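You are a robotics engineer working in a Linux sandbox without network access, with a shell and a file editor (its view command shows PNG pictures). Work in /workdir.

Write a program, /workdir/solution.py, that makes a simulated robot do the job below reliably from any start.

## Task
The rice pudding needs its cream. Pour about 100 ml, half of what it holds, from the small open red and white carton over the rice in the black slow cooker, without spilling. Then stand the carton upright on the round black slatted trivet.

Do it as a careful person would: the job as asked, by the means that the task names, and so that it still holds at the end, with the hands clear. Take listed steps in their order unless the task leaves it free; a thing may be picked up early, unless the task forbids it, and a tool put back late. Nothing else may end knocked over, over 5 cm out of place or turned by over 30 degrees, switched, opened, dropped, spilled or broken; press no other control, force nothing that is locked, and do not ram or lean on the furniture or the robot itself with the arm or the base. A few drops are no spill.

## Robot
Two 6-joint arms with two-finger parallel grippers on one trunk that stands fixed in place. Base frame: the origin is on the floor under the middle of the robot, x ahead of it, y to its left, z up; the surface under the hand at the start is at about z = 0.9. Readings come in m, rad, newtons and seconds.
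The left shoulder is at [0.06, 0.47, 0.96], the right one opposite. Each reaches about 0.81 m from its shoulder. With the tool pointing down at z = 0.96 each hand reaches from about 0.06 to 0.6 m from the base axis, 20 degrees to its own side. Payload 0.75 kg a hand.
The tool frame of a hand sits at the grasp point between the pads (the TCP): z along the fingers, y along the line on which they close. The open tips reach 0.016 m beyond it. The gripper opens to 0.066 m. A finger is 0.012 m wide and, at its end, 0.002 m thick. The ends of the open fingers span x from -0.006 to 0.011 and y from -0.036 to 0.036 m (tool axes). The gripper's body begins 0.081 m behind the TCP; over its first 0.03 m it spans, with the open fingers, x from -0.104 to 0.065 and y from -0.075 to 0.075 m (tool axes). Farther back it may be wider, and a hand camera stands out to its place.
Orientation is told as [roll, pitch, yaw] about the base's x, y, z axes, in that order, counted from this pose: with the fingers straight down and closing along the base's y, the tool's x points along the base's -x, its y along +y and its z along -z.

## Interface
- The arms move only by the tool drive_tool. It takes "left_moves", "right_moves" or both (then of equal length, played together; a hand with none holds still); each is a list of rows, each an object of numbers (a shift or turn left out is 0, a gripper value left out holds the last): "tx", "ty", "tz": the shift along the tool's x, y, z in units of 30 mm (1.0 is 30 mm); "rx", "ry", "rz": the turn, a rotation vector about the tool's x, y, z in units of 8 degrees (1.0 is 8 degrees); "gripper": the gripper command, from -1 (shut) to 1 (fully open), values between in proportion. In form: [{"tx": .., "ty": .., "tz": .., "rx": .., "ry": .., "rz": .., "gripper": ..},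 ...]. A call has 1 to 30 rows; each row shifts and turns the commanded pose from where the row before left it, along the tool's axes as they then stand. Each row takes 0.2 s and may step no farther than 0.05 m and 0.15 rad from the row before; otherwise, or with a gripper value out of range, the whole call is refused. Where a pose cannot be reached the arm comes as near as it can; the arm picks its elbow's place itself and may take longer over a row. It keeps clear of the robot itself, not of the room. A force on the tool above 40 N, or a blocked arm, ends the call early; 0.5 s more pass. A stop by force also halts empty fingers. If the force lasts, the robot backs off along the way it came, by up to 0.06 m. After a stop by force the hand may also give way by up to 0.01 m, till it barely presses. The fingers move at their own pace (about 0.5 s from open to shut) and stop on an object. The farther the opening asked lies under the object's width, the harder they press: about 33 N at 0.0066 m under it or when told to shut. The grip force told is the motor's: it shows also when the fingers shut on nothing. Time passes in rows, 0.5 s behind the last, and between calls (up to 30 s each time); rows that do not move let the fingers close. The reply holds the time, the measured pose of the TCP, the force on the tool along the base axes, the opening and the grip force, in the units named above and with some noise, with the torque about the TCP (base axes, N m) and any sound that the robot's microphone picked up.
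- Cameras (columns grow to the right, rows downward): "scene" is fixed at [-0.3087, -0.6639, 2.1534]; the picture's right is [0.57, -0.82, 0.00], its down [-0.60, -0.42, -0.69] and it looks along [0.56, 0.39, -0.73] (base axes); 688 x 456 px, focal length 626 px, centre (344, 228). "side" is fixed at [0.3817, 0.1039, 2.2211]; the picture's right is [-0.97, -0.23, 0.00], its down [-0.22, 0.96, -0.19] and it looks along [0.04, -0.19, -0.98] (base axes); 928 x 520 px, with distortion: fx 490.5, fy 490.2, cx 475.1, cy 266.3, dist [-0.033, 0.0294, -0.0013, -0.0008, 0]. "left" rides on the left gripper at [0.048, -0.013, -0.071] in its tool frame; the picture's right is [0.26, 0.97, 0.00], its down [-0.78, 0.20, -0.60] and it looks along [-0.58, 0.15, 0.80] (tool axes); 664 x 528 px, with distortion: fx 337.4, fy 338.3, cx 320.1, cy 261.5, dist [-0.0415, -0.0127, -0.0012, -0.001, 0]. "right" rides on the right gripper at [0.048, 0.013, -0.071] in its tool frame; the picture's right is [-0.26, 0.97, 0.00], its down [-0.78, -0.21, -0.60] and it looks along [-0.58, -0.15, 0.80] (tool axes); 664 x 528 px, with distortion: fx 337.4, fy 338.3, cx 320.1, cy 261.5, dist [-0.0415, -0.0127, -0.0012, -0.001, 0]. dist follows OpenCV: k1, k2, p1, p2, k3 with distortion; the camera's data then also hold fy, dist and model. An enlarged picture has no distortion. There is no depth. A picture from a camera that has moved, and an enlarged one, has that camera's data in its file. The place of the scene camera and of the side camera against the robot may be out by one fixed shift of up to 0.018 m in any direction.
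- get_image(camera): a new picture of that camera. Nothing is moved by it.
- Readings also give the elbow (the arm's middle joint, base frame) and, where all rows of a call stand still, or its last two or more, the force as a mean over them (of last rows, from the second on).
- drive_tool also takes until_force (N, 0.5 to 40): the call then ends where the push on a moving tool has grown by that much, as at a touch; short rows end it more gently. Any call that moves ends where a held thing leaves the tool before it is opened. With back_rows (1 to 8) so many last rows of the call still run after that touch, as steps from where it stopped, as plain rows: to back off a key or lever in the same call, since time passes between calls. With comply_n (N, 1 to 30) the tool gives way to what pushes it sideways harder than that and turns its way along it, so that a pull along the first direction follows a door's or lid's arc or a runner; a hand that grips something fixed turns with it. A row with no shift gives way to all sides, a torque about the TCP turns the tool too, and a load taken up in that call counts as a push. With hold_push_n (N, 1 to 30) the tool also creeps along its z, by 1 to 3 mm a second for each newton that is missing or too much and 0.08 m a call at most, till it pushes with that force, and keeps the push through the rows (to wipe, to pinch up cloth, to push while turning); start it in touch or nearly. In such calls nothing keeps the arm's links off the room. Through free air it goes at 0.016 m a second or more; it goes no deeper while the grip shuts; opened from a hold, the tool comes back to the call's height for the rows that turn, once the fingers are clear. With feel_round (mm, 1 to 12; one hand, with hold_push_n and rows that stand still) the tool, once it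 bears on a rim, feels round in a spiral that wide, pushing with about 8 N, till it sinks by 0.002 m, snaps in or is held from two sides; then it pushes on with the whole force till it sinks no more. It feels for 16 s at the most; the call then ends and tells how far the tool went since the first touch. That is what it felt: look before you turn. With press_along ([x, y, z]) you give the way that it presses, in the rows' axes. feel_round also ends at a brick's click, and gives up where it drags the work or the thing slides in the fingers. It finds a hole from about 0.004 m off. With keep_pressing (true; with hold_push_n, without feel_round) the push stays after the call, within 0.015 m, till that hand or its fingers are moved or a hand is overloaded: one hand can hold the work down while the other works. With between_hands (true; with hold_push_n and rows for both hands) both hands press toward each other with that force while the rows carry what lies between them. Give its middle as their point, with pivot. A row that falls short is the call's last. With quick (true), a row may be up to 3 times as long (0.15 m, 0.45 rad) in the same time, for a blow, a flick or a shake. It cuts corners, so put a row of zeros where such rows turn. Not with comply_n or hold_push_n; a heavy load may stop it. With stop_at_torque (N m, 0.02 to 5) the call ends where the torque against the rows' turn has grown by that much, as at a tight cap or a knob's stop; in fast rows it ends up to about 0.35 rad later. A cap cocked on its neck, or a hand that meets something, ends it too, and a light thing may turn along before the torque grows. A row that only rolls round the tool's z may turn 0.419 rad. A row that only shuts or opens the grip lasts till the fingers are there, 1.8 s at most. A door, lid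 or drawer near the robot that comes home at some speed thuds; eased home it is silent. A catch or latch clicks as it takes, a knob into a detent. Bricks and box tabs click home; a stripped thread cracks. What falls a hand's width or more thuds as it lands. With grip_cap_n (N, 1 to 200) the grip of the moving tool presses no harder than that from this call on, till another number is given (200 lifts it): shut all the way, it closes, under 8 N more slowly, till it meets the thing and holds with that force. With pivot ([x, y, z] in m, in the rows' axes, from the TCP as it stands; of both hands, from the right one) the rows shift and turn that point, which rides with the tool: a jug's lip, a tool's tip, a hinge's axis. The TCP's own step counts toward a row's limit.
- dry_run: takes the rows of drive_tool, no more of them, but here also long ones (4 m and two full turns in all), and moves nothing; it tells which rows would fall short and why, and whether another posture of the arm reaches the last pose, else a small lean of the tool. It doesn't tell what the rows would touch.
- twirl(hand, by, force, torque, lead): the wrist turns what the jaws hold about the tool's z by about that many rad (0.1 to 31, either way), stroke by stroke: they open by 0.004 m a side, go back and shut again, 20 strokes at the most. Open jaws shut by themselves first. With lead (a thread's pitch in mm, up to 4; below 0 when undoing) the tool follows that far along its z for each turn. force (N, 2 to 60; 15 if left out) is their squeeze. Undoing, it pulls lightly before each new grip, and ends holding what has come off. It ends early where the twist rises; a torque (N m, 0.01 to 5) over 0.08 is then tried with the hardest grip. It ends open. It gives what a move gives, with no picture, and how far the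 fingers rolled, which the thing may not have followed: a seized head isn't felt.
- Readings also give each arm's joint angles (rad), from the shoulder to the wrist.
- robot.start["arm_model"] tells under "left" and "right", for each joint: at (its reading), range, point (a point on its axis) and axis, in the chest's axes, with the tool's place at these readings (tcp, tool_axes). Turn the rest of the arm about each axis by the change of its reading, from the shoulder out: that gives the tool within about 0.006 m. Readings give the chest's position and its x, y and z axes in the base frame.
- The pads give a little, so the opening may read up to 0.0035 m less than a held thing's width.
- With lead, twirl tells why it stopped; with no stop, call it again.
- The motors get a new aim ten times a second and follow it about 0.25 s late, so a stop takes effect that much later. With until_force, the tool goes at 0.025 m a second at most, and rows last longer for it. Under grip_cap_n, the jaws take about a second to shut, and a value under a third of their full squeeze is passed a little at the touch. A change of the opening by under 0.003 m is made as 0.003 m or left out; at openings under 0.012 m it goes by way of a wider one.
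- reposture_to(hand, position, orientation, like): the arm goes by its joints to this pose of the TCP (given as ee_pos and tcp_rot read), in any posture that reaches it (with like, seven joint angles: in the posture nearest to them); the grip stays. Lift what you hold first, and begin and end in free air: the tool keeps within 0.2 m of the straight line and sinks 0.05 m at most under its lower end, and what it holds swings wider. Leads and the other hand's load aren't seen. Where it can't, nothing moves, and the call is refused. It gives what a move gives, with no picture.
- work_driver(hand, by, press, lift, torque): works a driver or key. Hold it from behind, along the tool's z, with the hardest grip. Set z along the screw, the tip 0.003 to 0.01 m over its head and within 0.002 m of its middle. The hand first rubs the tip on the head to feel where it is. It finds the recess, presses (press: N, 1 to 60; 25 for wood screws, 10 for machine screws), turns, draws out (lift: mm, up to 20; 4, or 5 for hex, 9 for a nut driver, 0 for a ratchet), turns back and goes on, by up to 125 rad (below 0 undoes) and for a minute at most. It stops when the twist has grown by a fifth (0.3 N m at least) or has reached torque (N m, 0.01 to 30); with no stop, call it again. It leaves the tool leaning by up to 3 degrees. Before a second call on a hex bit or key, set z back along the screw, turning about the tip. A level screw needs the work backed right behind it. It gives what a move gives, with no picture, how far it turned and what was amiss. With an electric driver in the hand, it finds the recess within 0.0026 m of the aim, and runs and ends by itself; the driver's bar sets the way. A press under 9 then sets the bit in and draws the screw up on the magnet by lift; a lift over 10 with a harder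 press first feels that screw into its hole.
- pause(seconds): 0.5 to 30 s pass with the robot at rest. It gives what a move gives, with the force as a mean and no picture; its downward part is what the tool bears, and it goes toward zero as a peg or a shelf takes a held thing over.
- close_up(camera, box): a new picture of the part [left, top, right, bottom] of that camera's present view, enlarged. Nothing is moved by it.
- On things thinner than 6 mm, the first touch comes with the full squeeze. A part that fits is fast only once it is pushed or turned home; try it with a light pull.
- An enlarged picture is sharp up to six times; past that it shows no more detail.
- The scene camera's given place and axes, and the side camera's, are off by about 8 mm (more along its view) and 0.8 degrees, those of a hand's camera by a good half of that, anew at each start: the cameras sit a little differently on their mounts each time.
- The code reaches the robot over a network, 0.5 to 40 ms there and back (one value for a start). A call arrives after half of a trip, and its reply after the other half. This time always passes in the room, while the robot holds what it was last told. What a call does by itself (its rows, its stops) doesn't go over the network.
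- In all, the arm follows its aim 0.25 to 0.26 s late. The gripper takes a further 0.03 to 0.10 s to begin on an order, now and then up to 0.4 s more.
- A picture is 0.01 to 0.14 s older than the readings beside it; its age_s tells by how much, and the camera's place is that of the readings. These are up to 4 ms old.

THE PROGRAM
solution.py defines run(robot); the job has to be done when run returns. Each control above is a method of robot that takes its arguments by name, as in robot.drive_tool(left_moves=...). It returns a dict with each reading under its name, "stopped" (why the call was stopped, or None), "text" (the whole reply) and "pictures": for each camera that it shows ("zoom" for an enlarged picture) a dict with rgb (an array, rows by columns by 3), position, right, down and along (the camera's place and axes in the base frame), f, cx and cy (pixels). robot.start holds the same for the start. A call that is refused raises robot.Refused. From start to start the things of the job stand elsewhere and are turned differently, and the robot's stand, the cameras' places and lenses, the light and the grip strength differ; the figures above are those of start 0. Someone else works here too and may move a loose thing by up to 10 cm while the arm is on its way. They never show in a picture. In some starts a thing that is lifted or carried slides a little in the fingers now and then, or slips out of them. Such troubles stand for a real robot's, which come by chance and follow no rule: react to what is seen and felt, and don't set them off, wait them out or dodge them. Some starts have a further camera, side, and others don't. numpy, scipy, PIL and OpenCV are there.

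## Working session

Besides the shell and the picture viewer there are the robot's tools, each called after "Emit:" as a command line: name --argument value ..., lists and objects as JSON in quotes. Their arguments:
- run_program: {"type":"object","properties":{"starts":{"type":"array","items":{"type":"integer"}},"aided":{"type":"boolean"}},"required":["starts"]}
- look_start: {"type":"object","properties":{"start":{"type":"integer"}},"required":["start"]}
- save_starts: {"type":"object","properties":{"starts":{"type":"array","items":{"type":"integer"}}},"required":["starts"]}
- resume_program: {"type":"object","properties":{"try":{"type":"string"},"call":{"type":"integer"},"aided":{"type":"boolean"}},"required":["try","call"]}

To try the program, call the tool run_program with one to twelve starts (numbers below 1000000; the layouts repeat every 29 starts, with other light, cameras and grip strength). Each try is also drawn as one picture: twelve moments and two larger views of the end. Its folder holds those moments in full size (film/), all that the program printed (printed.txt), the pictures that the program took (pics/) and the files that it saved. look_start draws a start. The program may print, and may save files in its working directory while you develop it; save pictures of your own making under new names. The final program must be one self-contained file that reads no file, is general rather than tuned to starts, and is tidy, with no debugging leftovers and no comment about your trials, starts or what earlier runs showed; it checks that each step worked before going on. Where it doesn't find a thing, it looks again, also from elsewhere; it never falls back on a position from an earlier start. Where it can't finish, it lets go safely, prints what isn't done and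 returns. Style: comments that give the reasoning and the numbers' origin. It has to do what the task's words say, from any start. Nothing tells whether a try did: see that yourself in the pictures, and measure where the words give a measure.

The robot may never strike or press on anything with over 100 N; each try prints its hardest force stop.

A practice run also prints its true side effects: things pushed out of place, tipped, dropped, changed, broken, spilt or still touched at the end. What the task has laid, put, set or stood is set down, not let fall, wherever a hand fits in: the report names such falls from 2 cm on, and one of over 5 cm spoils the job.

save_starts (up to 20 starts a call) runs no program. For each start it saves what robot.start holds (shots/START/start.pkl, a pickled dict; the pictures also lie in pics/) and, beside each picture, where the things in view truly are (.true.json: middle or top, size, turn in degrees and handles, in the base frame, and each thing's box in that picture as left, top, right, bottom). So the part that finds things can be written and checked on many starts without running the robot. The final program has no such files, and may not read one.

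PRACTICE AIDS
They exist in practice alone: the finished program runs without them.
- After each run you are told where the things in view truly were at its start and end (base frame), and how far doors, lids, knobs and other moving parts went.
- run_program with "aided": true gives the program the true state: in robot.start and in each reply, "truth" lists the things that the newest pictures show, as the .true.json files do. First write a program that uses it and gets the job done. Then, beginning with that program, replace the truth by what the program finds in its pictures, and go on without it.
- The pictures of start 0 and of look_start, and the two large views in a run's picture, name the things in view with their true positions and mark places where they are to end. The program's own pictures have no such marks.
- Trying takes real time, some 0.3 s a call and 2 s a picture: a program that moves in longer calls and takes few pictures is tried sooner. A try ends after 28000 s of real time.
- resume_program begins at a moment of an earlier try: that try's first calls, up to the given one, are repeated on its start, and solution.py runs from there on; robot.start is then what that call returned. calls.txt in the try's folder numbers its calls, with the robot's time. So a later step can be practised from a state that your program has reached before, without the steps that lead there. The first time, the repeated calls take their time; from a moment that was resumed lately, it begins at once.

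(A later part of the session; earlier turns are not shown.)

```bash
cd /workdir/dev; ls -la . parts; cat parts/0_head.py; cat parts/2_arm.py
```

```text
.:
total 5312
drwxr-xr-x 3 agent agent    4096 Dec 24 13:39 .
drwxr-xr-x 7 agent agent    4096 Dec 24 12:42 ..
-rw-r--r-- 1 agent agent 3912750 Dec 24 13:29 a.png
-rw-r--r-- 1 agent agent 1365900 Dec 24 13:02 b.png
-rw-r--r-- 1 agent agent    2677 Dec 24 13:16 ba.pkl
-rw-r--r-- 1 agent agent    2243 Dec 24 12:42 base.py
-rw-r--r-- 1 agent agent    1661 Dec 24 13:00 base2.py
-rw-r--r-- 1 agent agent    1134 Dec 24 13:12 common.py
-rw-r--r-- 1 agent agent   11435 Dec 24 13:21 cposes.pkl
-rw-r--r-- 1 agent agent    2051 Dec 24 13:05 exp.py
-rw-r--r-- 1 agent agent     943 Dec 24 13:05 fake.py
-rw-r--r-- 1 agent agent    3743 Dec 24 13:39 fake2.py
-rw-r--r-- 1 agent agent    2178 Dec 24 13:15 fing.py
-rw-r--r-- 1 agent agent    1978 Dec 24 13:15 fing2.py
-rw-r--r-- 1 agent agent    2229 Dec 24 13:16 fing3.py
-rw-r--r-- 1 agent agent    2189 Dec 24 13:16 fing4.py
-rw-r--r-- 1 agent agent    2657 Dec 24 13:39 harness.py
-rw-r--r-- 1 agent agent    1143 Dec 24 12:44 kin.py
-rw-r--r-- 1 agent agent      84 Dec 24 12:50 mk.sh
-rw-r--r-- 1 agent agent     216 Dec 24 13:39 mk2.sh
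-rw-r--r-- 1 agent agent    1573 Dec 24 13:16 off.pkl
drwxr-xr-x 2 agent agent    4096 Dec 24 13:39 parts
-rw-r--r-- 1 agent agent     818 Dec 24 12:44 t1.py
-rw-r--r-- 1 agent agent     861 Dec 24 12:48 t2.py
-rw-r--r-- 1 agent agent     857 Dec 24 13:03 t3.py
-rw-r--r-- 1 agent agent     565 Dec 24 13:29 t4.py
-rw-r--r-- 1 agent agent    1080 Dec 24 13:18 tc.py
-rw-r--r-- 1 agent agent     998 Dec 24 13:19 tc2.py
-rw-r--r-- 1 agent agent    3710 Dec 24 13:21 tc3.py
-rw-r--r-- 1 agent agent     646 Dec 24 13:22 tc4.py
-rw-r--r-- 1 agent agent    1010 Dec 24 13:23 tc5.py
-rw-r--r-- 1 agent agent    1407 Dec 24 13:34 tcal.py
-rw-r--r-- 1 agent agent    1393 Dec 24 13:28 tj.py
-rw-r--r-- 1 agent agent     985 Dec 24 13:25 tr.py
-rw-r--r-- 1 agent agent    9706 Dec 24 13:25 vis.py

parts:
total 52
drwxr-xr-x 2 agent agent  4096 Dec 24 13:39 .
drwxr-xr-x 3 agent agent  4096 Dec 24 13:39 ..
-rw-r--r-- 1 agent agent  3536 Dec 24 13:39 0_head.py
-rw-r--r-- 1 agent agent 11197 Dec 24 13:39 1_vision.py
-rw-r--r-- 1 agent agent  8732 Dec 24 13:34 2_arm.py
-rw-r--r-- 1 agent agent  6663 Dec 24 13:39 3_steps.py
-rw-r--r-- 1 agent agent  1658 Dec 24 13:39 4_pour.py
-rw-r--r-- 1 agent agent  1350 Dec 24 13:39 5_run.py
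"""Pour half of the cream carton over the rice in the slow cooker, then stand it on the trivet.

Only the right arm reaches the cooker and only the left arm is sure to reach the trivet, so the
right hand pours and stands the carton on the counter between them, and the left hand takes it on.

Lengths are in m and angles in degrees unless they are joint angles (rad). Poses are 4 x 4 matrices
in the base frame. The sizes of things and fingers were measured in the hand cameras' pictures.
"""
import itertools

import cv2
import numpy as np
from scipy.optimize import least_squares
from scipy.spatial.transform import Rotation

UP = np.array([0.0, 0.0, 1.0])
COUNTER = 0.9

# The carton's frame stands at the middle of its foot. Its walls bulge, and folded flaps on
# the two y faces make the flat top a little oblong. The spout is in the middle of the top.
BODY, BULGE, TOP, TOP_HALF = 0.0265, 0.002, 0.1205, np.array([0.0269, 0.0284, 0.0])
SPOUT_RADIUS, SPOUT_TOP = 0.0102, 0.133

RICE_RADIUS, RICE_LEVEL = 0.067, 0.945
TRIVET_RADIUS, TRIVET_RIM, TRIVET_TOP, SLAT_PITCH = 0.09, 0.0085, 0.918, 0.0205

# Straight edges of a finger in tool axes, y counted outward from its pad: the tip, the three
# long edges that leave it, and two sides of the window in its inner face.
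FINGER_EDGES = np.array([
    [[0.0096, 0.0000, 0.0150], [-0.0005, 0.0000, 0.0151]],
    [[-0.0005, 0.0000, 0.0151], [-0.0232, 0.0062, -0.0491]],
    [[0.0090, -0.0009, 0.0193], [0.0190, 0.0221, -0.0320]],
    [[0.0096, 0.0000, 0.0150], [0.0194, 0.0056, -0.0372]],
    [[0.0033, 0.0018, -0.0034], [-0.0145, 0.0068, -0.0523]],
    [[0.0033, 0.0018, -0.0034], [0.0106, 0.0059, -0.0415]]])


class Trouble(Exception):
    """A step did not work."""


# ---------------------------------------------------------------------------------- geometry

def turn(vector):
    return Rotation.from_rotvec(vector).as_matrix()


def turn_vector(matrix):
    return Rotation.from_matrix(matrix[:3, :3]).as_rotvec()


def unit(v):
    return v / np.linalg.norm(v, axis=-1, keepdims=True)


def frame(position=(0, 0, 0), axes=np.eye(3)):
    pose = np.eye(4)
    pose[:3, :3], pose[:3, 3] = axes, position
    return pose


def upright(position, yaw=0.0):
    return frame(position, turn(UP * np.radians(yaw)))


def heading(direction):
    return np.degrees(np.arctan2(direction[1], direction[0]))


def tilt(pose):
    return np.degrees(np.arccos(np.clip(pose[2, 2], -1, 1)))


def apart(a, b):
    """Horizontal distance."""
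    return np.linalg.norm((np.asarray(a) - b)[..., :2], axis=-1)


def carried(pose, points):
    return points @ pose[:3, :3].T + pose[:3, 3]


def hand(position, azimuth, pitch, roll=0.0):
    """Tool pose with the camera on top: fingers toward azimuth, pitched down, rolled to the left."""
    level = np.array([[0.0, 0, 1], [0, -1, 0], [1, 0, 0]])
    return frame(position, Rotation.from_euler("ZYX", [azimuth, pitch, -roll], degrees=True).as_matrix() @ level)


def grid(*axes):
    return np.stack(np.meshgrid(*axes, indexing="ij"), -1).reshape(-1, len(axes))


def ring(radius, z, n):
    """Points and tangents of a level circle."""
    a = np.arange(n) * 2 * np.pi / n
    return np.c_[radius * np.cos(a), radius * np.sin(a), np.full(n, z)], np.c_[-np.sin(a), np.cos(a), np.zeros(n)]


def segment(a, b, n):
    """Points and tangents of a straight edge, short of its corners."""
    return a + np.outer(np.linspace(0.1, 0.9, n), b - a), np.tile(unit(b - a), (n, 1))


def joined(edges):
    return [np.vstack(part) for part in zip(*edges)]


# -------------------------------------------------------------------------------------- arms

class Arm:
    """One arm, worked in true poses.

    The joints read a few degrees wrong, which puts the hand 1 to 2 cm and several degrees off.
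    `offsets` (true less read angle) are learnt from sightings of the carton, which is known to
    stand upright. `lead` is added to the command to make up for what the soft joints lag.
    """

    JOINTS = [0, 1, 3, 4, 5, 6]  # of the seven that are listed, the third is fixed

    def __init__(self, robot, side):
        self.robot, self.side, self.reading = robot, side, robot.start
        model = robot.start["arm_model"][side]
        chest = frame(robot.start["chest position"], np.array(robot.start["chest axes"]).T)
        self.rest, self.limits, points, axes = (np.array(model[key])[self.JOINTS]
                                                for key in ("at", "range", "point", "axis"))
        self.points, self.axes = carried(chest, points), unit(axes @ chest[:3, :3].T)
        self.tool = chest @ frame(model["tcp"], np.array(model["tool_axes"]).T)
        self.offsets, self.lead, self.camera_shift = np.zeros(6), np.zeros(6), np.zeros(3)
        self.goal, self.sent = self.joints(), self.read_pose()
        self.sightings, self.finger_views = [], []
        self.held = None  # the carton's pose in the tool frame
        self.note_fingers(robot.start["pictures"][side])

    def read(self, name):
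        return self.reading[f"{self.side}_{name}"]

    def joints(self):
        return np.array(self.read("joint angles"))[self.JOINTS]

    def read_pose(self):
        return frame(self.read("ee_pos"), Rotation.from_euler("xyz", self.read("tcp_rot")).as_matrix() * [-1, 1, -1])

    def chain(self, angles):
        """The tool's pose and Jacobian at these joint angles."""
        moved, points, axes = np.eye(4), [], []
        for point, axis, rotation in zip(self.points, self.axes, turn(self.axes * (angles - self.rest)[:, None])):
            points.append(carried(moved, point))
            axes.append(moved[:3, :3] @ axis)
            moved = moved @ frame(point - rotation @ point, rotation)
        pose = moved @ self.tool
        return pose, np.c_[np.cross(axes, pose[:3, 3] - points), axes].T

    def true_pose(self, readings):
        return self.chain(readings + self.offsets)[0]

    def pose(self):
        return self.true_pose(self.joints())

    def solve(self, pose, readings):
        """The joint readings, near the given ones, at which the tool truly has this pose."""
        for _ in range(100):
            now, jacobian = self.chain(readings + self.offsets)
            miss = np.r_[pose[:3, 3] - now[:3, 3], turn_vector(pose @ np.linalg.inv(now))]
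            if np.linalg.norm(miss) < 1e-4:
                return readings
            step = np.linalg.solve(jacobian.T @ jacobian + 1e-4 * np.eye(6), jacobian.T @ miss)
            readings = np.clip(readings + step * min(1, 0.3 / np.abs(step).max()), *self.limits.T)
        raise Trouble(f"the {self.side} hand cannot reach {pose[:3, 3].round(2)}")

    def drive(self, path, **options):
        """Send a path of joint readings as rows, each a step in the axes of the pose before it."""
        for first in range(0, len(path), 30):
            rows, last = [], self.sent
            for readings in path[first:first + 30]:
                pose = self.chain(readings + self.lead)[0]
                step = np.linalg.inv(last) @ pose
                numbers = np.r_[step[:3, 3] / 0.03, turn_vector(step) / np.radians(8)]
                rows.append(dict(zip(("tx", "ty", "tz", "rx", "ry", "rz"), numbers.tolist())))
                last = pose
            self.reading = self.robot.drive_tool(**{f"{self.side}_moves": rows}, **options)
            self.goal, self.sent = readings, last
            if self.reading["stopped"]:  # the robot then commands the pose that it stopped in
                self.goal, self.sent, self.lead = self.joints(), self.read_pose(), np.zeros(6)
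                raise Trouble(f"the {self.side} arm stopped: {self.reading['stopped']}")

    def move(self, *poses, speed=0.15, spin=25.0):
        """Go straight through the poses, easing in and out, at no more than speed (m/s) and spin (deg/s)."""
        poses = [self.true_pose(self.goal), *poses]
        legs = [(b[:3, 3] - a[:3, 3], turn_vector(b @ np.linalg.inv(a))) for a, b in zip(poses, poses[1:])]
        times = np.cumsum([0] + [max(np.linalg.norm(shift) / speed, np.degrees(np.linalg.norm(rotation)) / spin, 0.01)
                                 for shift, rotation in legs])
        path = [self.goal]
        for share in np.interp(eased(times[-1]) * times[-1], times, np.arange(len(times))):
            i = min(int(share), len(legs) - 1)
            shift, rotation = (part * (share - i) for part in legs[i])
            path.append(self.solve(frame(poses[i][:3, 3] + shift, turn(rotation) @ poses[i][:3, :3]), path[-1]))
        if np.abs(np.diff(path, axis=0)).max() > 0.5:
            raise Trouble(f"the {self.side} wrist would flip on its way")
        self.drive(path[1:])

    def swing(self, pose):
        """Go by the joints to a pose with the camera on top.

        That is half a turn of the last joint from its middle, so only just within its range. The
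        seeds bend the wrist toward the robot's middle line, which takes some of the turn off it.
        """
        seed = {"right": [0.3, 0, 1.6, 0.8, 1.0, 2.2], "left": [1.2, 0, 1.6, -1.0, 1.2, -2.0]}[self.side]
        change = self.solve(pose, np.array(seed)) - self.goal
        # No row may exceed 0.05 m or 0.15 rad, at 0.2 s a row.
        rates = np.array([self.chain(self.goal + s * change)[1] @ change for s in np.linspace(0, 1, 9)])
        seconds = max(np.linalg.norm(rates[:, :3], axis=1).max() / 0.2, np.linalg.norm(rates[:, 3:], axis=1).max() / 0.65)
        self.drive(self.goal + np.outer(eased(seconds), change))

    def allow_for_lag(self):
        """Let the next moves lead by what the joints now trail; at most by their friction's 0.06 rad."""
        self.lead = np.clip(self.lead + 0.8 * (self.goal - self.joints()), -0.06, 0.06)

    def grip(self, command, **options):
        self.reading = self.robot.drive_tool(**{f"{self.side}_moves": [{"gripper": command}] + [{}] * 3}, **options)

    def snap(self):
        """A picture, with the joint readings that belong to it."""
        picture = self.robot.get_image(camera=self.side)["pictures"][self.side]
        if self.held is None and len(self.finger_views) < 4:
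            self.note_fingers(picture)
        return picture, self.joints()

    def view(self, shot):
        picture, readings = shot
        return View(picture, self.true_pose(readings) @ frame(self.camera_shift) @ np.linalg.inv(self.chain(readings)[0]))

    def note_fingers(self, picture):
        """Place the camera against the fingers: they clear the carton by only 4.5 mm a side."""
        self.finger_views.append(View(picture, np.linalg.inv(self.read_pose())))
        self.camera_shift, _ = fit_fingers(self.finger_views, self.read("grip_width"))

    def learn_offsets(self, readings, carton, level):
        """Take in a sighting of the standing carton, and return its pose with the offsets improved.

        In every sighting it must stand upright on its level, and in the same place as in the one
        before. The robust loss lets the last rule go where somebody has moved it.
        """
        in_tool = np.linalg.inv(self.true_pose(readings)) @ carton
        self.sightings.append((readings, in_tool, level))
        likely = np.radians([1.0, 1.0, 1.0, 3.0, 2.0, 3.0])  # the wrist has the most play

        def misfit(offsets):
            poses = [self.chain(q + offsets)[0] @ seen for q, seen, _ in self.sightings]
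            terms = [offsets / likely / 2]
            terms += [np.r_[pose[:2, 2] / 0.015, (pose[2, 3] - z) / 0.003] for pose, (_, _, z) in zip(poses, self.sightings)]
            terms += [np.r_[(carried(a, UP * TOP) - carried(b, UP * TOP))[:2] / 0.003,
                            np.sin(2 * turn_vector(a @ np.linalg.inv(b))[2]) / 0.06] for a, b in zip(poses, poses[1:])]
            return np.concatenate(terms)

        self.offsets = least_squares(misfit, self.offsets, loss="cauchy", x_scale=0.01).x
        return self.true_pose(readings) @ in_tool


def eased(seconds):
    """Shares of a way for rows of 0.2 s, starting and ending softly. The fastest row is as fast
    as an even pace over `seconds` would be."""
    t = np.linspace(0, 1, max(int(np.ceil(1.3 * seconds / 0.2)), 3) + 1)
    pace = np.minimum(np.minimum(t[1:] + t[:-1], 2 - t[1:] - t[:-1]) / 0.44, 1)
    return np.cumsum(pace) / pace.sum()
```

```bash
cd /workdir/dev; cat parts/1_vision.py
```

```text
# ------------------------------------------------------------------------------------ vision

class View:
    """A picture and its camera, whose given pose is put right by `correction`."""

    def __init__(self, picture, correction=np.eye(4)):
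        self.rgb = picture["rgb"].astype(np.float32)
        self.eye = carried(correction, np.array(picture["position"]))
        self.axes = correction[:3, :3] @ np.c_[picture["right"], picture["down"], picture["along"]]
        self.focal = np.array([picture["f"], picture.get("fy", picture["f"])])
        self.centre = np.array([picture["cx"], picture["cy"]])
        self.dist = picture.get("dist", np.zeros(5))
        self.slopes = {}

    def project(self, points):
        d = (points - self.eye) @ self.axes
        z = np.maximum(d[..., 2], 1e-3)
        x, y = d[..., 0] / z, d[..., 1] / z
        k1, k2, p1, p2, _ = self.dist
        r2 = np.minimum(x * x + y * y, 2.0)  # the lens formula folds back far outside the picture
        k = 1 + k1 * r2 + k2 * r2 * r2
        return self.centre + self.focal * np.stack([x * k + 2 * p1 * x * y + p2 * (r2 + 2 * x * x),
                                                    y * k + 2 * p2 * x * y + p1 * (r2 + 2 * y * y)], -1)

    def sees(self, points):
        uv = self.project(points)
        return (uv > 0).all(-1) & (uv < self.rgb.shape[1::-1]).all(-1)

    def pixels_per_m(self, point):
        return self.focal[0] / max((point - self.eye) @ self.axes[:, 2], 0.02)

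    def sample(self, image, points):
        """Values of `image` at an array of points (n, m, 3); 0 outside the picture."""
        uv = np.clip(self.project(points), -1e4, 1e4).astype(np.float32)
        return np.concatenate([cv2.remap(image, uv[i:i + 30000], None, cv2.INTER_LINEAR)
                               for i in range(0, len(uv), 30000)])

    def steps(self, points, tangents, blur):
        """The step of each colour across edges, toward the right of their tangents.

        The square root of the brightness lets edges in shadow count, too. blur is in pixels.
        """
        blur = round(max(blur, 1.0), 1)
        if blur not in self.slopes:
            soft = cv2.GaussianBlur(np.sqrt(self.rgb / 255), (0, 0), blur)
            self.slopes[blur] = [cv2.Sobel(soft, -1, *d) * (blur * 2.5 / 8) for d in ((1, 0), (0, 1))]
        along = unit(self.project(points + 1e-4 * tangents) - self.project(points) + 1e-12)
        du, dv = (self.sample(slope, points) for slope in self.slopes[blur])
        return dv * along[..., :1] - du * along[..., 1:]

    def plan(self, around, reach, cell):
        """The picture laid on the level plane through `around`: points and their colours."""
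        steps = np.arange(-reach, reach + 1e-6, cell)
        points = (around + grid(steps, steps, [0])).reshape(len(steps), len(steps), 3)
        return points, self.sample(self.rgb, points)


def climb(score, x, spread, rounds=8, tries=300):
    """Maximise a score of many guesses at once, by drawing anew round the best eighth."""
    rng = np.random.default_rng(0)
    root = np.diag(spread)
    for _ in range(rounds):
        guesses = x + rng.standard_normal((tries, len(x))) @ root.T
        best = guesses[np.argsort(score(guesses))[-tries // 8:]]
        scatter = (best - x).T @ (best - x) / len(best)
        x, root = best.mean(0), np.linalg.cholesky(0.8 * scatter + 0.2 * root @ root.T)
    return x, score(x[None])[0]


def support(steps, half):
    """Mean support of edge points, 0 to 1. It saturates, so no one strong edge can pull a fit."""
    steps = np.maximum(steps, 0)
    return (steps / (steps + half)).mean(-1)


def disc_mean(image, inner, outer):
    n = int(np.ceil(outer))
    r = np.hypot(*np.mgrid[-n:n + 1, -n:n + 1])
    kernel = ((r >= inner) & (r <= outer)).astype(np.float32)
    return cv2.filter2D(image.astype(np.float32), -1, kernel / kernel.sum(), borderType=cv2.BORDER_CONSTANT)


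def best_of(points, scores):
    i = np.unravel_index(scores.argmax(), scores.shape)
    return points[i], scores[i]


def fit_fingers(views, opening):
    """How far a hand camera sits off its given place, from views (tool frame) of the open fingers."""
    points, tangents = joined([segment(*(edge + [0, opening / 2, 0]) * [1, side, 1], 10)
                               for side in (1, -1) for edge in FINGER_EDGES])

    def score(shifts, blur):
        return np.mean([support(np.linalg.norm(view.steps(points - shifts[:, None], tangents, blur), axis=2), 0.03)
                        for view in views], 0)

    # The mount is off by about 4 mm each way; three times that is searched.
    shifts = grid(*[np.arange(-0.012, 0.0121, 0.001)] * 3)
    shift = shifts[score(shifts, 3.0).argmax()]
    return climb(lambda s: score(s, 1.2), shift, [0.001] * 3, rounds=5)


def carton_edges(eye):
    """The carton's edges as seen from `eye` (its frame): points, tangents, and how many of the
    first of them are outline, with the carton on their right."""
    z = np.linspace(0.008, 0.105, 14)
    flange = ring(0.016, TOP + 0.002, 20)
    near = flange[0][:, :2] @ eye[:2] > 0
    outline, walls = [], []
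    inner = [ring(SPOUT_RADIUS, SPOUT_TOP, 14), (flange[0][near], flange[1][near])]
    for k in range(4):
        out, along, _ = turn(UP * k * np.pi / 2).T
        left, middle, right = ((out + u * along) * TOP_HALF + UP * TOP for u in (1, 0, -1))
        if eye @ out < BODY:
            outline.append(segment(left, right, 10))
        else:
            outline.append(segment((out + along) * BODY, (out - along) * BODY, 10))
            inner.append(segment(left, right, 10))
            if k % 2:  # the flap: a triangle that hangs 25 mm down the wall
                inner += [segment(0.9 * end + 0.1 * middle, middle - 0.025 * UP, 5) for end in (left, right)]
        for u in np.linspace(-1, 1, 7):
            belly = BULGE * (1 - u * u) * np.sin(np.pi * z / TOP)
            walls.append((out + u * along) * BODY + np.outer(belly, out) + np.outer(z, UP))
    walls = np.array(walls)
    bearing = (walls - eye) @ np.cross(UP, eye) / ((eye - walls)[..., :2] @ eye[:2])
    for outermost, way in ((bearing.argmax(0), -UP), (bearing.argmin(0), UP)):
        outline.append((walls[outermost, np.arange(len(z))], np.tile(way, (len(z), 1))))
    return *joined(outline + inner), sum(len(points) for points, _ in outline)


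def fit_carton(view, guess, slack=0.012, lean=(0.06, 0.06, 0.15)):
    """The carton's pose from its edges, and their support. slack and lean (rad) tell how far off
    the guess may be. Red and white are both bright in the red channel, so that gives the outline."""
    middle = UP * TOP * 0.7
    centre, axes = carried(guess, middle), guess[:3, :3]
    sight = unit(centre - view.eye)
    stretch = np.eye(3) + np.outer(sight, sight)  # depth is less sure than the other two ways
    x = np.zeros(6)

    def pose():
        turned = axes @ turn(x[3:])
        return frame(centre + stretch @ x[:3] - turned @ middle, turned)

    for blur, share in ((slack / 3, 1.0), (0.0015, 0.3), (0.0005, 0.1)):
        points, tangents, n = carton_edges(carried(np.linalg.inv(pose()), view.eye))

        def score(guesses):
            turned = (axes @ turn(guesses[:, 3:])).transpose(0, 2, 1)
            placed = (centre + guesses[:, :3] @ stretch)[:, None] + (points - middle) @ turned
            steps = view.steps(placed, tangents @ turned, blur * view.pixels_per_m(centre))
            doubt = 0.003 * ((guesses[:, 3:5] / lean[:2]) ** 2).sum(1)
            return support(np.c_[steps[:, :n, 0], np.abs(steps[:, n:]).max(2)], 0.15) - doubt

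        x, quality = climb(score, x, share * np.r_[[slack] * 3, lean])
    return pose(), quality


def carton_colours(view, feet):
    """For each foot, 0 to 1: would a carton there be red and white, with dark counter beside it?"""
    inside = np.vstack([grid([-0.015, 0.015], [-0.015, 0.015], np.linspace(0.005, TOP, 10)), ring(0.022, TOP, 16)[0]])
    r, g, b = np.moveaxis(view.sample(view.rgb, feet[:, None] + inside), -1, 0)
    red = (r > 70) & (r - g > 0.25 * r) & (r - g > 4 * (g - b))  # the last term shuts out wood
    white = (r > 70) & (np.minimum(g, b) > 0.65 * r)
    offsets = grid([-0.052, 0.052], np.linspace(0, TOP, 6))
    beside = feet[:, None] + offsets[:, :1] * unit(np.cross(UP, feet - view.eye))[:, None] + offsets[:, 1:] * UP
    dark = view.sample(view.rgb, beside)[..., 0] < 0.6 * np.median(r, 1)[:, None]
    both = np.minimum(red.mean(1) / 0.15, 1) * np.minimum(white.mean(1) / 0.15, 1)
    return (red | white).mean(1) ** 2 * both * dark.mean(1)


def find_carton(view, around, reach):
    """The likeliest foot of the upright carton on the level of `around`, or None."""
    steps = np.arange(-reach, reach + 1e-6, 0.008)
    feet = around + grid(steps, steps, [0])
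    foot, score = best_of(feet, carton_colours(view, feet))
    return foot if score > 0.5 else None


def find_rice(view, around, reach):
    """The middle of the rice, or None: a bright, grainy disc in a ring of black."""
    cell = 0.002
    points, rgb = view.plan(np.r_[around[:2], RICE_LEVEL], reach + 0.13, cell)
    light = np.sqrt(rgb.min(2) / 255)
    smooth = cv2.GaussianBlur(light, (0, 0), 2)
    rice = (smooth > 0.42) & (cv2.GaussianBlur(np.abs(light - smooth), (0, 0), 3) > 0.008)
    black = view.sees(points) & (rgb.max(2) < 70) & (rgb[..., 0] - rgb[..., 2] < 12)
    place, score = best_of(points, disc_mean(rice, 0, RICE_RADIUS / cell) * disc_mean(black, 0.075 / cell, 0.125 / cell))
    return place if score > 0.3 else None


def find_trivet(view, around, reach):
    """The middle of the trivet's top, or None: a disc of stripes at the slats' pitch, any way round."""
    cell = 0.003
    points, rgb = view.plan(np.r_[around[:2], TRIVET_TOP], reach + TRIVET_RADIUS, cell)
    blue = np.log(rgb[..., 2] + 8)  # grey slats stand out best from brown wood in blue
    contrast = np.clip((blue - cv2.GaussianBlur(blue, (0, 0), 0.01 / cell)) / 0.15, -1, 1) * view.sees(points)
    power = np.zeros(blue.shape)
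    for way in np.radians(np.arange(0, 180, 10)):
        phase = points[..., :2] @ [np.cos(way), np.sin(way)] * 2 * np.pi / SLAT_PITCH
        wave = [cv2.GaussianBlur(contrast * f(phase), (0, 0), 0.016 / cell) for f in (np.cos, np.sin)]
        power = np.maximum(power, disc_mean(np.hypot(*wave) ** 2, 0, 0.08 / cell))
    place, score = best_of(points, np.sqrt(power))
    if score < 0.28:  # whole, the slats give about 0.5; wood and the other things up to 0.23
        return None

    # The stripes give the middle only roughly where a part is hidden; the rim gives it exactly.
    outer, inner = ring(TRIVET_RADIUS, 0, 60), ring(TRIVET_RADIUS - TRIVET_RIM, 0, 60)
    rim, tangents = joined([(outer[0], -outer[1]), inner])
    x = np.zeros(2)
    for blur, spread in ((0.003, 0.015), (0.001, 0.002)):
        def score_rim(shifts):
            middles = place + np.c_[shifts, np.zeros(len(shifts))]
            return support(view.steps(middles[:, None] + rim, tangents, blur * view.pixels_per_m(place))[..., 2], 0.03)

        x, quality = climb(score_rim, x, [spread] * 2)
    place = place + np.r_[x, 0]
    return place if view.sees(place + rim).all() else None
```

```bash
cd /workdir/dev; cat parts/3_steps.py parts/4_pour.py parts/5_run.py
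```

```text
# ------------------------------------------------------------------------------------- looking

MIDDLE, REACH = np.array([0.5, 0.0, COUNTER]), 0.6  # the part of the counter that the arms reach


def fixed_views(robot):
    for camera in ("scene", "side"):
        if camera in robot.start["pictures"]:
            yield View(robot.get_image(camera=camera)["pictures"][camera])


def look_down_at(arm, place, height=1.24, back=0.2):
    """A picture of a place from above all that stands on the counter (the spoon's handle, at 1.15,
    is the highest). The place shows just beyond the fingertips."""
    azimuth = heading(place - arm.points[0]) + 12
    ahead = upright(np.r_[place[:2], height], azimuth)
    arm.swing(ahead @ hand([-back, 0, 0], 0, 36, 15))
    return arm.snap()


def search(arm, finder, places):
    """Every place that `finder` makes out: first in the fixed cameras, then with the hand's
    camera over the given places."""
    views = itertools.chain(fixed_views(arm.robot), (arm.view(look_down_at(arm, np.array(p))) for p in places))
    for view in views:
        found = finder(view, MIDDLE, REACH)
        if found is not None:
            yield found


def locate_rice(arm):
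    """A shot of the rice. The cooker's wall often hides it from the fixed cameras, so the hand
    looks along the back of the counter; a find counts when a second look, aimed at it, agrees."""
    for y in (-0.4, -0.6, -0.2, 0.0):
        place = np.array([0.72, y, RICE_LEVEL])
        first = find_rice(arm.view(look_down_at(arm, place)), place, 0.3)
        if first is not None and apart(first, arm.points[0]) < 0.8:
            shot = look_down_at(arm, first)
            second = find_rice(arm.view(shot), first, 0.05)
            if second is not None and apart(first, second) < 0.04:
                return shot, second
    raise Trouble("the rice in the slow cooker was not found")


def locate_trivet(arm):
    for place in search(arm, find_trivet, [(0.4, 0.25), (0.4, 0.0), (0.4, 0.5)]):
        return place
    raise Trouble("the trivet was not found")


def sight_carton(arm, expected, level=COUNTER):
    """The pose of the standing carton within 0.15 m of where it is expected, or None."""
    shot = arm.snap()
    view = arm.view(shot)
    foot = find_carton(view, np.r_[expected[:2, 3], level], 0.15)
    if foot is None:
        return None
    fits = [fit_carton(view, upright(foot, yaw)) for yaw in range(0, 180, 30)] + [fit_carton(view, expected, slack=0.005)]
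    carton, quality = max(fits, key=lambda fit: fit[1])
    if quality < 0.4 or tilt(carton) > 15:  # a true fit has 0.5 to 0.7
        return None
    return arm.learn_offsets(shot[1], carton, level)


# ---------------------------------------------------------------------------- taking and setting

# Tool poses against the carton, on the way in to the grip. The grip is as low, and the tool as
# level, as the bracket under the gripper allows: it then clears the counter by 24 mm. At the last
# stop before it, the tips are 15 mm short of the carton.
WAY_IN = [hand([-0.16, 0, 0.26], 0, 38), hand([-0.10, 0, 0.16], 0, 22), hand([-0.058, 0, 0.11], 0, 22)]
GRIP = hand([0, 0, 0.09], 0, 22)
GRIP_FORCE = 18  # N; holds the 2 N carton on its side without denting it


def facing(carton, azimuth):
    """The carton's pose, turned by quarters so that its x points most nearly along azimuth."""
    return carton @ upright(0, 90 * round((azimuth - heading(carton[:3, 0])) / 90))


def line_up(arm, carton, level):
    """Come in stop by stop, looking anew at each; return the carton's pose once the open fingers
    are squarely before it."""
    # With the camera on top, the last joint allows the quarter turn left of the arm's own bearing.
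    azimuth = heading(carton[:3, 3] - arm.points[0]) + 50
    stop = 0
    for _ in range(10):
        face = facing(carton, azimuth)
        if stop == 0:
            arm.swing(face @ WAY_IN[0])
        else:
            arm.move(face @ WAY_IN[stop], speed=0.1)
        seen = sight_carton(arm, carton, level)
        if seen is None:
            break
        moved = apart(seen[:3, 3], carton[:3, 3]) > 0.025
        carton, face = seen, facing(seen, azimuth)
        miss = np.linalg.inv(face @ WAY_IN[stop]) @ arm.pose()
        if moved:
            arm.move(frame(arm.pose()[:3, 3] + UP * (0.15 if stop else 0), arm.pose()[:3, :3]))
            stop = 0
            continue
        if stop:
            arm.allow_for_lag()
        if stop == 2 and abs(miss[1, 3]) < 0.003 and abs(turn_vector(miss)[0]) < np.radians(2.5):
            return carton
        stop = min(stop + 1, 2)
    raise Trouble(f"the {arm.side} hand could not line up with the carton")


def check_hold(arm):
    """See that the carton is still in the fingers, and how it now sits in them. Returns the view."""
    if arm.read("grip_width") < 0.045:  # it reads about 0.054 on the carton
        arm.held = None
        raise Trouble(f"the carton is not in the {arm.side} hand")
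    view, tool = arm.view(arm.snap()), arm.pose()
    carton, quality = fit_carton(view, tool @ arm.held, slack=0.005, lean=(0.06, 0.06, 0.03))
    arm.held = np.linalg.inv(tool) @ carton
    return view


def standing(arm, foot, azimuth):
    """The tool pose that has the held carton upright on `foot`, with the fingers along azimuth."""
    face = np.linalg.inv(arm.held)
    return upright(foot, azimuth - heading(face[:3, 2])) @ face


def let_go(arm, carton):
    """Open, and draw back the way the hand came in."""
    face = facing(carton, heading(arm.pose()[:3, 2]))
    arm.grip(1)
    arm.held = None
    arm.move(face @ WAY_IN[2], speed=0.05)
    arm.move(face @ WAY_IN[1], face @ WAY_IN[0])


def pick_up(arm, carton, level=COUNTER):
    """Grip the carton and lift it by 0.03 m. Returns where it stood."""
    carton = line_up(arm, carton, level)
    face = facing(carton, heading(arm.pose()[:3, 2]))
    arm.move(face @ GRIP, speed=0.04)
    arm.grip(-1, grip_cap_n=GRIP_FORCE)
    arm.held = np.linalg.inv(arm.pose()) @ carton
    check_hold(arm)
    arm.move(frame(UP * 0.04) @ arm.true_pose(arm.goal), speed=0.04)
    check_hold(arm)
    return carton


def set_down(arm, foot, azimuth):
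    """Lower the carton onto `foot` from just above, and let go."""
    for height in (0.02, 0.006):
        check_hold(arm)
        arm.move(standing(arm, foot + UP * height, azimuth), speed=0.04)
        arm.allow_for_lag()
    # Aiming 4 mm too deep covers the error in height; the soft joints make that a light push.
    arm.move(standing(arm, foot - UP * 0.004, azimuth), speed=0.015)
    carton = arm.pose() @ arm.held
    let_go(arm, carton)
    return carton


# ------------------------------------------------------------------------------------- pouring

def pouring_way(arm, rice):
    """Tool poses from before the cooker to the one that pours, rolled short of the first drop."""
    bearing = heading(rice - arm.points[0])
    outward = upright(0, bearing)
    landing = rice + carried(outward, np.array([-0.035, 0, 0]))
    throw = carried(hand(0, bearing - 20, 10, 88) @ arm.held, UP * (SPOUT_TOP + 0.025))
    tcp = np.r_[(landing - throw)[:2], 0]
    return [hand(tcp + carried(outward, np.array([-back, left, z])), bearing + yaw, pitch, roll)
            for back, left, z, yaw, pitch, roll in ((0.26, 0.03, 1.21, 15, 22, 15), (0.15, 0.02, 1.21, 0, 18, 35), (0.07, 0.01, 1.195, -12, 13, 50), (0, 0, 1.18, -20, 10, 60))]


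def roll_to(arm, wanted):
    """Tip the carton to this tilt with the last joint alone; the others would stick and slip."""
    roll = np.zeros(6)
    for _ in range(4):
        roll[5] -= np.radians(wanted - tilt(arm.true_pose(arm.goal + roll) @ arm.held))
    arm.drive(arm.goal + np.outer(eased(abs(np.degrees(roll[5])) / 10), roll))


def pour(arm, rice):
    way = pouring_way(arm, rice)
    arm.move(frame(np.r_[arm.pose()[:2, 3], 1.13], arm.pose()[:3, :3]), way[0])
    check_hold(arm)
    arm.move(*way[1:], speed=0.08, spin=15)
    check_hold(arm)
    for t in range(68, 93, 2):
        roll_to(arm, t)
        check_hold(arm)
    for _ in range(4):
        arm.reading = arm.robot.pause(seconds=3)
        check_hold(arm)
    roll_to(arm, 60)
    arm.allow_for_lag()
    arm.move(*(frame(UP * 0.015) @ pose for pose in way[-2::-1]), speed=0.08, spin=15)
    check_hold(arm)


# ------------------------------------------------------------------------------------- the job

def run(robot):
    right, left = Arm(robot, "right"), Arm(robot, "left")
    rice_shot, rice = locate_rice(right)
    for foot in search(right, find_carton, [(0.4, -0.1), (0.4, -0.4), (0.4, 0.1)]):
        look_down_at(right, foot)
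        carton = sight_carton(right, upright(foot))
        if carton is not None:
            break
    carton = pick_up(right, carton)
    pour(right, find_rice(right.view(rice_shot), rice, 0.06))
    trivet = locate_trivet(left)
    spot = np.array([0.36, min(trivet[1] - 0.18, 0.0), COUNTER])
    right.move(standing(right, spot + UP * 0.12, 75), standing(right, spot + UP * 0.04, 75))
    carton = set_down(right, spot, 75)
    carton = sight_carton(right, carton)
    right.move(hand([0.40, -0.13, 1.23], 90, 28, 15))
    seen = find_trivet(right.view(right.snap()), trivet, 0.15)
    way = seen - carton[:3, 3]
    look_down_at(left, carton[:3, 3], height=1.2)
    start = pick_up(left, sight_carton(left, carton))
    goal = start[:3, 3] + way - [0.02, 0, 0]
    left.move(standing(left, np.r_[start[:2, 3], TRIVET_TOP + 0.04], -15))
    left.move(standing(left, goal + UP * 0.035, 0), speed=0.08)
    right.snap()
    carton = set_down(left, goal, 0)
    sight_carton(left, carton, TRIVET_TOP)
    right.snap()
```

```bash
cd /workdir/dev; cat harness.py mk2.sh fake2.py common.py
```

```text
# ---- practice harness
import pickle as _pk, traceback as _tb, sys as _sys
_run=run;_LOG=[];_F=None;_ROB=None
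np.set_printoptions(suppress=True,linewidth=200)
def log(*a):print(*a,file=_F,flush=True)
def _truth():return _ROB.T.get('heavy cream carton')
class _Rob:
    def __init__(s,r):s._r=r;s.start=r.start;s.Refused=getattr(r,'Refused',Exception);s.n=0;s.T={};s.t=0
    def __getattr__(s,n):
        def f(**k):
            r=getattr(s._r,n)(**k);s.n+=1;s.T.update({t['name']:t for t in r.get('truth') or []});s.t=r.get('time',s.t)
            _LOG.append(('call',s.n,n,k,{a:b for a,b in r.items() if a!='text'}))
            if r.get('stopped') or 'sound' in r.get('text','') or 'short' in r.get('text',''):log('   !!',s.n,r.get('stopped'),[l for l in r['text'].split('\n') if 'sound' in l or 'short' in l])
            return r
        return f
_drive=Arm.drive
def _d(s,path,**k):
    try:_drive(s,path,**k)
    finally:
        g=s.true_pose(path[-1]);p=s.pose()
        log(f'{_ROB.n:3d} t{_ROB.t:6.1f} {s.side[0]} n{len(path):2d} goal',g[:3,3].round(3),'err',((p-g)[:3,3]*1000).round(),np.degrees(turn_vector(p@np.linalg.inv(g))).round(1),'q',s.goal.round(2),'F',round(float(np.linalg.norm(s.read('ft_force')))),'w',s.read('grip_width'),s.read('grasp_force'))
Arm.drive=_d
_fit=fit_carton;_Q=[]
def fit_carton(*a,**k):
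    r=_fit(*a,**k);_Q.append(r[1]);return r
_ch=check_hold
def check_hold(arm,*a,**k):
    _Q.clear();r=_ch(arm,*a,**k);c=arm.pose()@arm.held;t=_truth();g=np.linalg.inv(arm.held)
    log(f'{_ROB.n:3d}    hold q{max(_Q):.2f} tcp',(g[:3,3]*1000).round(1),'pitch %.1f'%np.degrees(np.arcsin(-g[2,2])),'side %.1f'%np.degrees(g[2,1]),'tilt %.1f'%tilt(c),'foot',c[:3,3].round(3),('TRUE',t['tilt'],((carried(c,UP*.0665)-t['centre'])*1000).round()) if t else '')
    _LOG.append(('hold',_ROB.n,arm.side,arm.held,arm.pose(),arm.camera_shift,arm.offsets,arm.joints(),_ROB.t));return r
_sc=sight_carton
def sight_carton(arm,*a,**k):
    _Q.clear();c=_sc(arm,*a,**k);t=_truth()
    log(f'{_ROB.n:3d}    sight q{max(_Q+[0]):.2f}',None if c is None else (c[:3,3].round(4),round(heading(c[:3,0]),1),round(tilt(c),1)),'off',np.degrees(arm.offsets).round(1),'cam',(arm.camera_shift*1000).round(1));return c
def _wrap(n):
    f=globals()[n]
    def g(*a,**k):
        r=f(*a,**k);log('      ',n,None if r is None else np.round(r,3));return r
    globals()[n]=g
for _n in('find_rice','find_trivet'):_wrap(_n)
def run(robot):
    global _F,_ROB
    _F=open('log.txt','w');_ROB=_Rob(robot)
    try:_run(_ROB)
    except Exception:
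        log(_tb.format_exc());print(_tb.format_exc()[-300:])
    _pk.dump((robot.start,_LOG),open('data.pkl','wb'))
# usage: mk2.sh [extra.py ...]  -> solution.py with harness;  mk2.sh final -> clean
cd /workdir/dev
if [ "$1" = final ]; then cat parts/*.py > ../solution.py; else cat parts/*.py "$@" harness.py > ../solution.py; fi
"kinematic dry run: ideal arm, finders replaced by truth; prints clearance to a rough obstacle model"
import sys;sys.path.insert(0,'/workdir')
from common import *
import solution as S
from solution import *
def dry(n,verbose,shift=(0,0)):
    st,T=load(n);C=np.array(T['heavy cream carton']['centre'])*[1,1,0]+[0,0,.9];K=np.array(T['stoneware crock']['centre']);Tv=np.array(T['trivet']['centre'])*[1,1,0]+[0,0,.918];yc=C[1]
    W=dict(carton=upright(C+[*shift,0]));worst={};elb=[9,9];arms={}
    def line(a,b,r):return np.c_[np.linspace(a,b,25),np.full(25,r)]
    def circ(c,rx,ry,z,r):a=np.linspace(0,6.28,120);return np.c_[c[0]+rx*np.cos(a),c[1]+ry*np.sin(a),np.full(120,z),np.full(120,r)]
    O=dict(rim=np.vstack([circ(K,.138-d,.195-d,1.08,.005) for d in(0,.012,.025)]),spoon=line([.58,K[1]+.07,1.145],[.8,K[1]+.06,.95],.009),jug=circ([.62,K[1]-.206],.055,.055,1.082,.005),jar=circ([.594,K[1]+.12],.04,.04,1.058,.005),
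      shaker=line([.566,yc-.044,.9],[.566,yc-.044,.955],.018),bowl=circ([.611,yc+.076],.118,.118,1.04,.006),handle=line([.41,yc+.235,1.05],[.5,yc+.16,1.05],.011),lid=circ([.33,yc-.2],.008,.008,.906,.005),trivet=np.vstack([circ(Tv,r,r,.914,.004) for r in(.086,.06,.03)]))
    body=np.vstack([grid([-.04,0,.04],np.linspace(-.075,.075,7),[-.081,-.11]),grid([-.104,-.07,.065],[-.022,.022],[-.081,-.11]),grid([-.006,.011],[-.036,.036],[.016,-.02]),grid([-.04,.04],[-.04,.04],[-.15,-.2,-.24])])
    box=grid([-.028,0,.028],[-.028,0,.028],np.linspace(0,.12,6))
    class R:
        start=st;Refused=Exception
        def get_image(s,camera):return st
        def pause(s,**k):return s.r
        def drive_tool(s,**k):
            for h in('left','right'):
                for w in k.get(h+'_moves',[]):
                    assert np.linalg.norm([w.get(x,0) for x in('tx','ty','tz')])*.03<.05 and np.linalg.norm([w.get(x,0) for x in('rx','ry','rz')])*np.radians(8)<.15,w
            return s.r
    rob=R();rob.r={k:(np.array(v) if 'joint angles' in k else v) for k,v in st.items()};rob.r['stopped']=None;rob.r['left_grip_width']=rob.r['right_grip_width']=.054
    def drive(a,path,**k):
        arms[a.side]=a;_d0(a,path,**k);a.reading[a.side+'_joint angles'][a.JOINTS]=path[-1];m={}
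        for q in path:
            P=a.chain(q)[0];pts=carried(P,body);m['counter']=min(m.get('counter',9),pts[:,2].min()-.9)
            if a.held is None and W.get('free',1):O['carton']=np.c_[carried(W['carton'],box),np.zeros(len(box))]
            else:O.pop('carton',None)
            if a.held is not None:W['carton']=P@a.held
            for nm,o in O.items():
                pp=pts if a.held is None or nm=='trivet' else np.vstack([pts,carried(P@a.held,box)])
                m[nm]=min(m.get(nm,9),(np.linalg.norm(pp[:,None]-o[:,:3],axis=2)-o[:,3]).min())
            i=a.side=='left';elb[i]=min(elb[i],q[2]);m['j7']=min(m.get('j7',9),(3.05-abs(q[5]))/10)
        for k,v in m.items():worst[k]=min(worst.get(k,9),v)
        if verbose:print(a.side[0],len(path),a.pose()[:3,3].round(3),path[-1].round(2),'elb',round(min(q[2] for q in path),2),{k:round(v*1000) for k,v in m.items() if v<.04})
    S.Arm.drive=drive;S.Arm.note_fingers=lambda *a:0
    S.find_rice=lambda *a:K*[1,1,0]+[.01,-.025,.945];S.find_trivet=lambda *a:Tv;S.find_carton=lambda *a:W['carton'][:3,3]
    S.sight_carton=lambda *a:upright(W['carton'][:3,3],heading(W['carton'][:3,0]));S.check_hold=lambda a,**k:a.view(a.snap())
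    for k,v in HOOK.items():setattr(S,k,v(W))
    S.log=lambda *a:0
    (S._run if hasattr(S,'_run') else S.run)(rob)
    print(n,'yc',yc,'elbow',np.round(elb,2),{k:round(v*1000) for k,v in worst.items() if v<.04})
_d0=getattr(S,'_drive',S.Arm.drive);HOOK={}
if __name__=='__main__':
    for n in map(int,sys.argv[1:]):dry(n,len(sys.argv)==2)
import pickle, json, os, numpy as np, cv2
def load(s):
    d=pickle.load(open(f'/workdir/shots/{s}/start.pkl','rb'))
    T={}
    for c in ('left','right','side','scene'):
        f=f'/workdir/shots/{s}/pics/000_{c}.true.json'
        if os.path.exists(f):
            for t in json.load(open(f))['things']:
                T.setdefault(t['name'],{}).update({k:v for k,v in t.items() if k!='box'})
                if 'box' in t: T[t['name']]['box_'+c]=t['box']
    return d,T
def sheet(ims,cols,path=None):
    h=max(i.shape[0] for i in ims);w=max(i.shape[1] for i in ims)
    rows=(len(ims)+cols-1)//cols
    S=np.zeros((rows*h,cols*w,3),np.uint8)
    for k,i in enumerate(ims):
        if i.ndim==2: i=np.dstack([i]*3)
        S[k//cols*h:k//cols*h+i.shape[0],k%cols*w:k%cols*w+i.shape[1]]=i
    if path: cv2.imwrite(path,S[...,::-1])
    return S
def label(im,t):
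    im=np.ascontiguousarray(im).copy();cv2.putText(im,str(t),(4,18),0,0.6,(0,255,255),2);return im
STARTS=[1,2,3,4,5,6,8,9,15,17,25,26]
def data(s,run='007'):
    st,D=pickle.load(open(f'/workdir/runs/{run}_start{s}/data.pkl','rb'));return st,{d['tag']:d for d in D}
```

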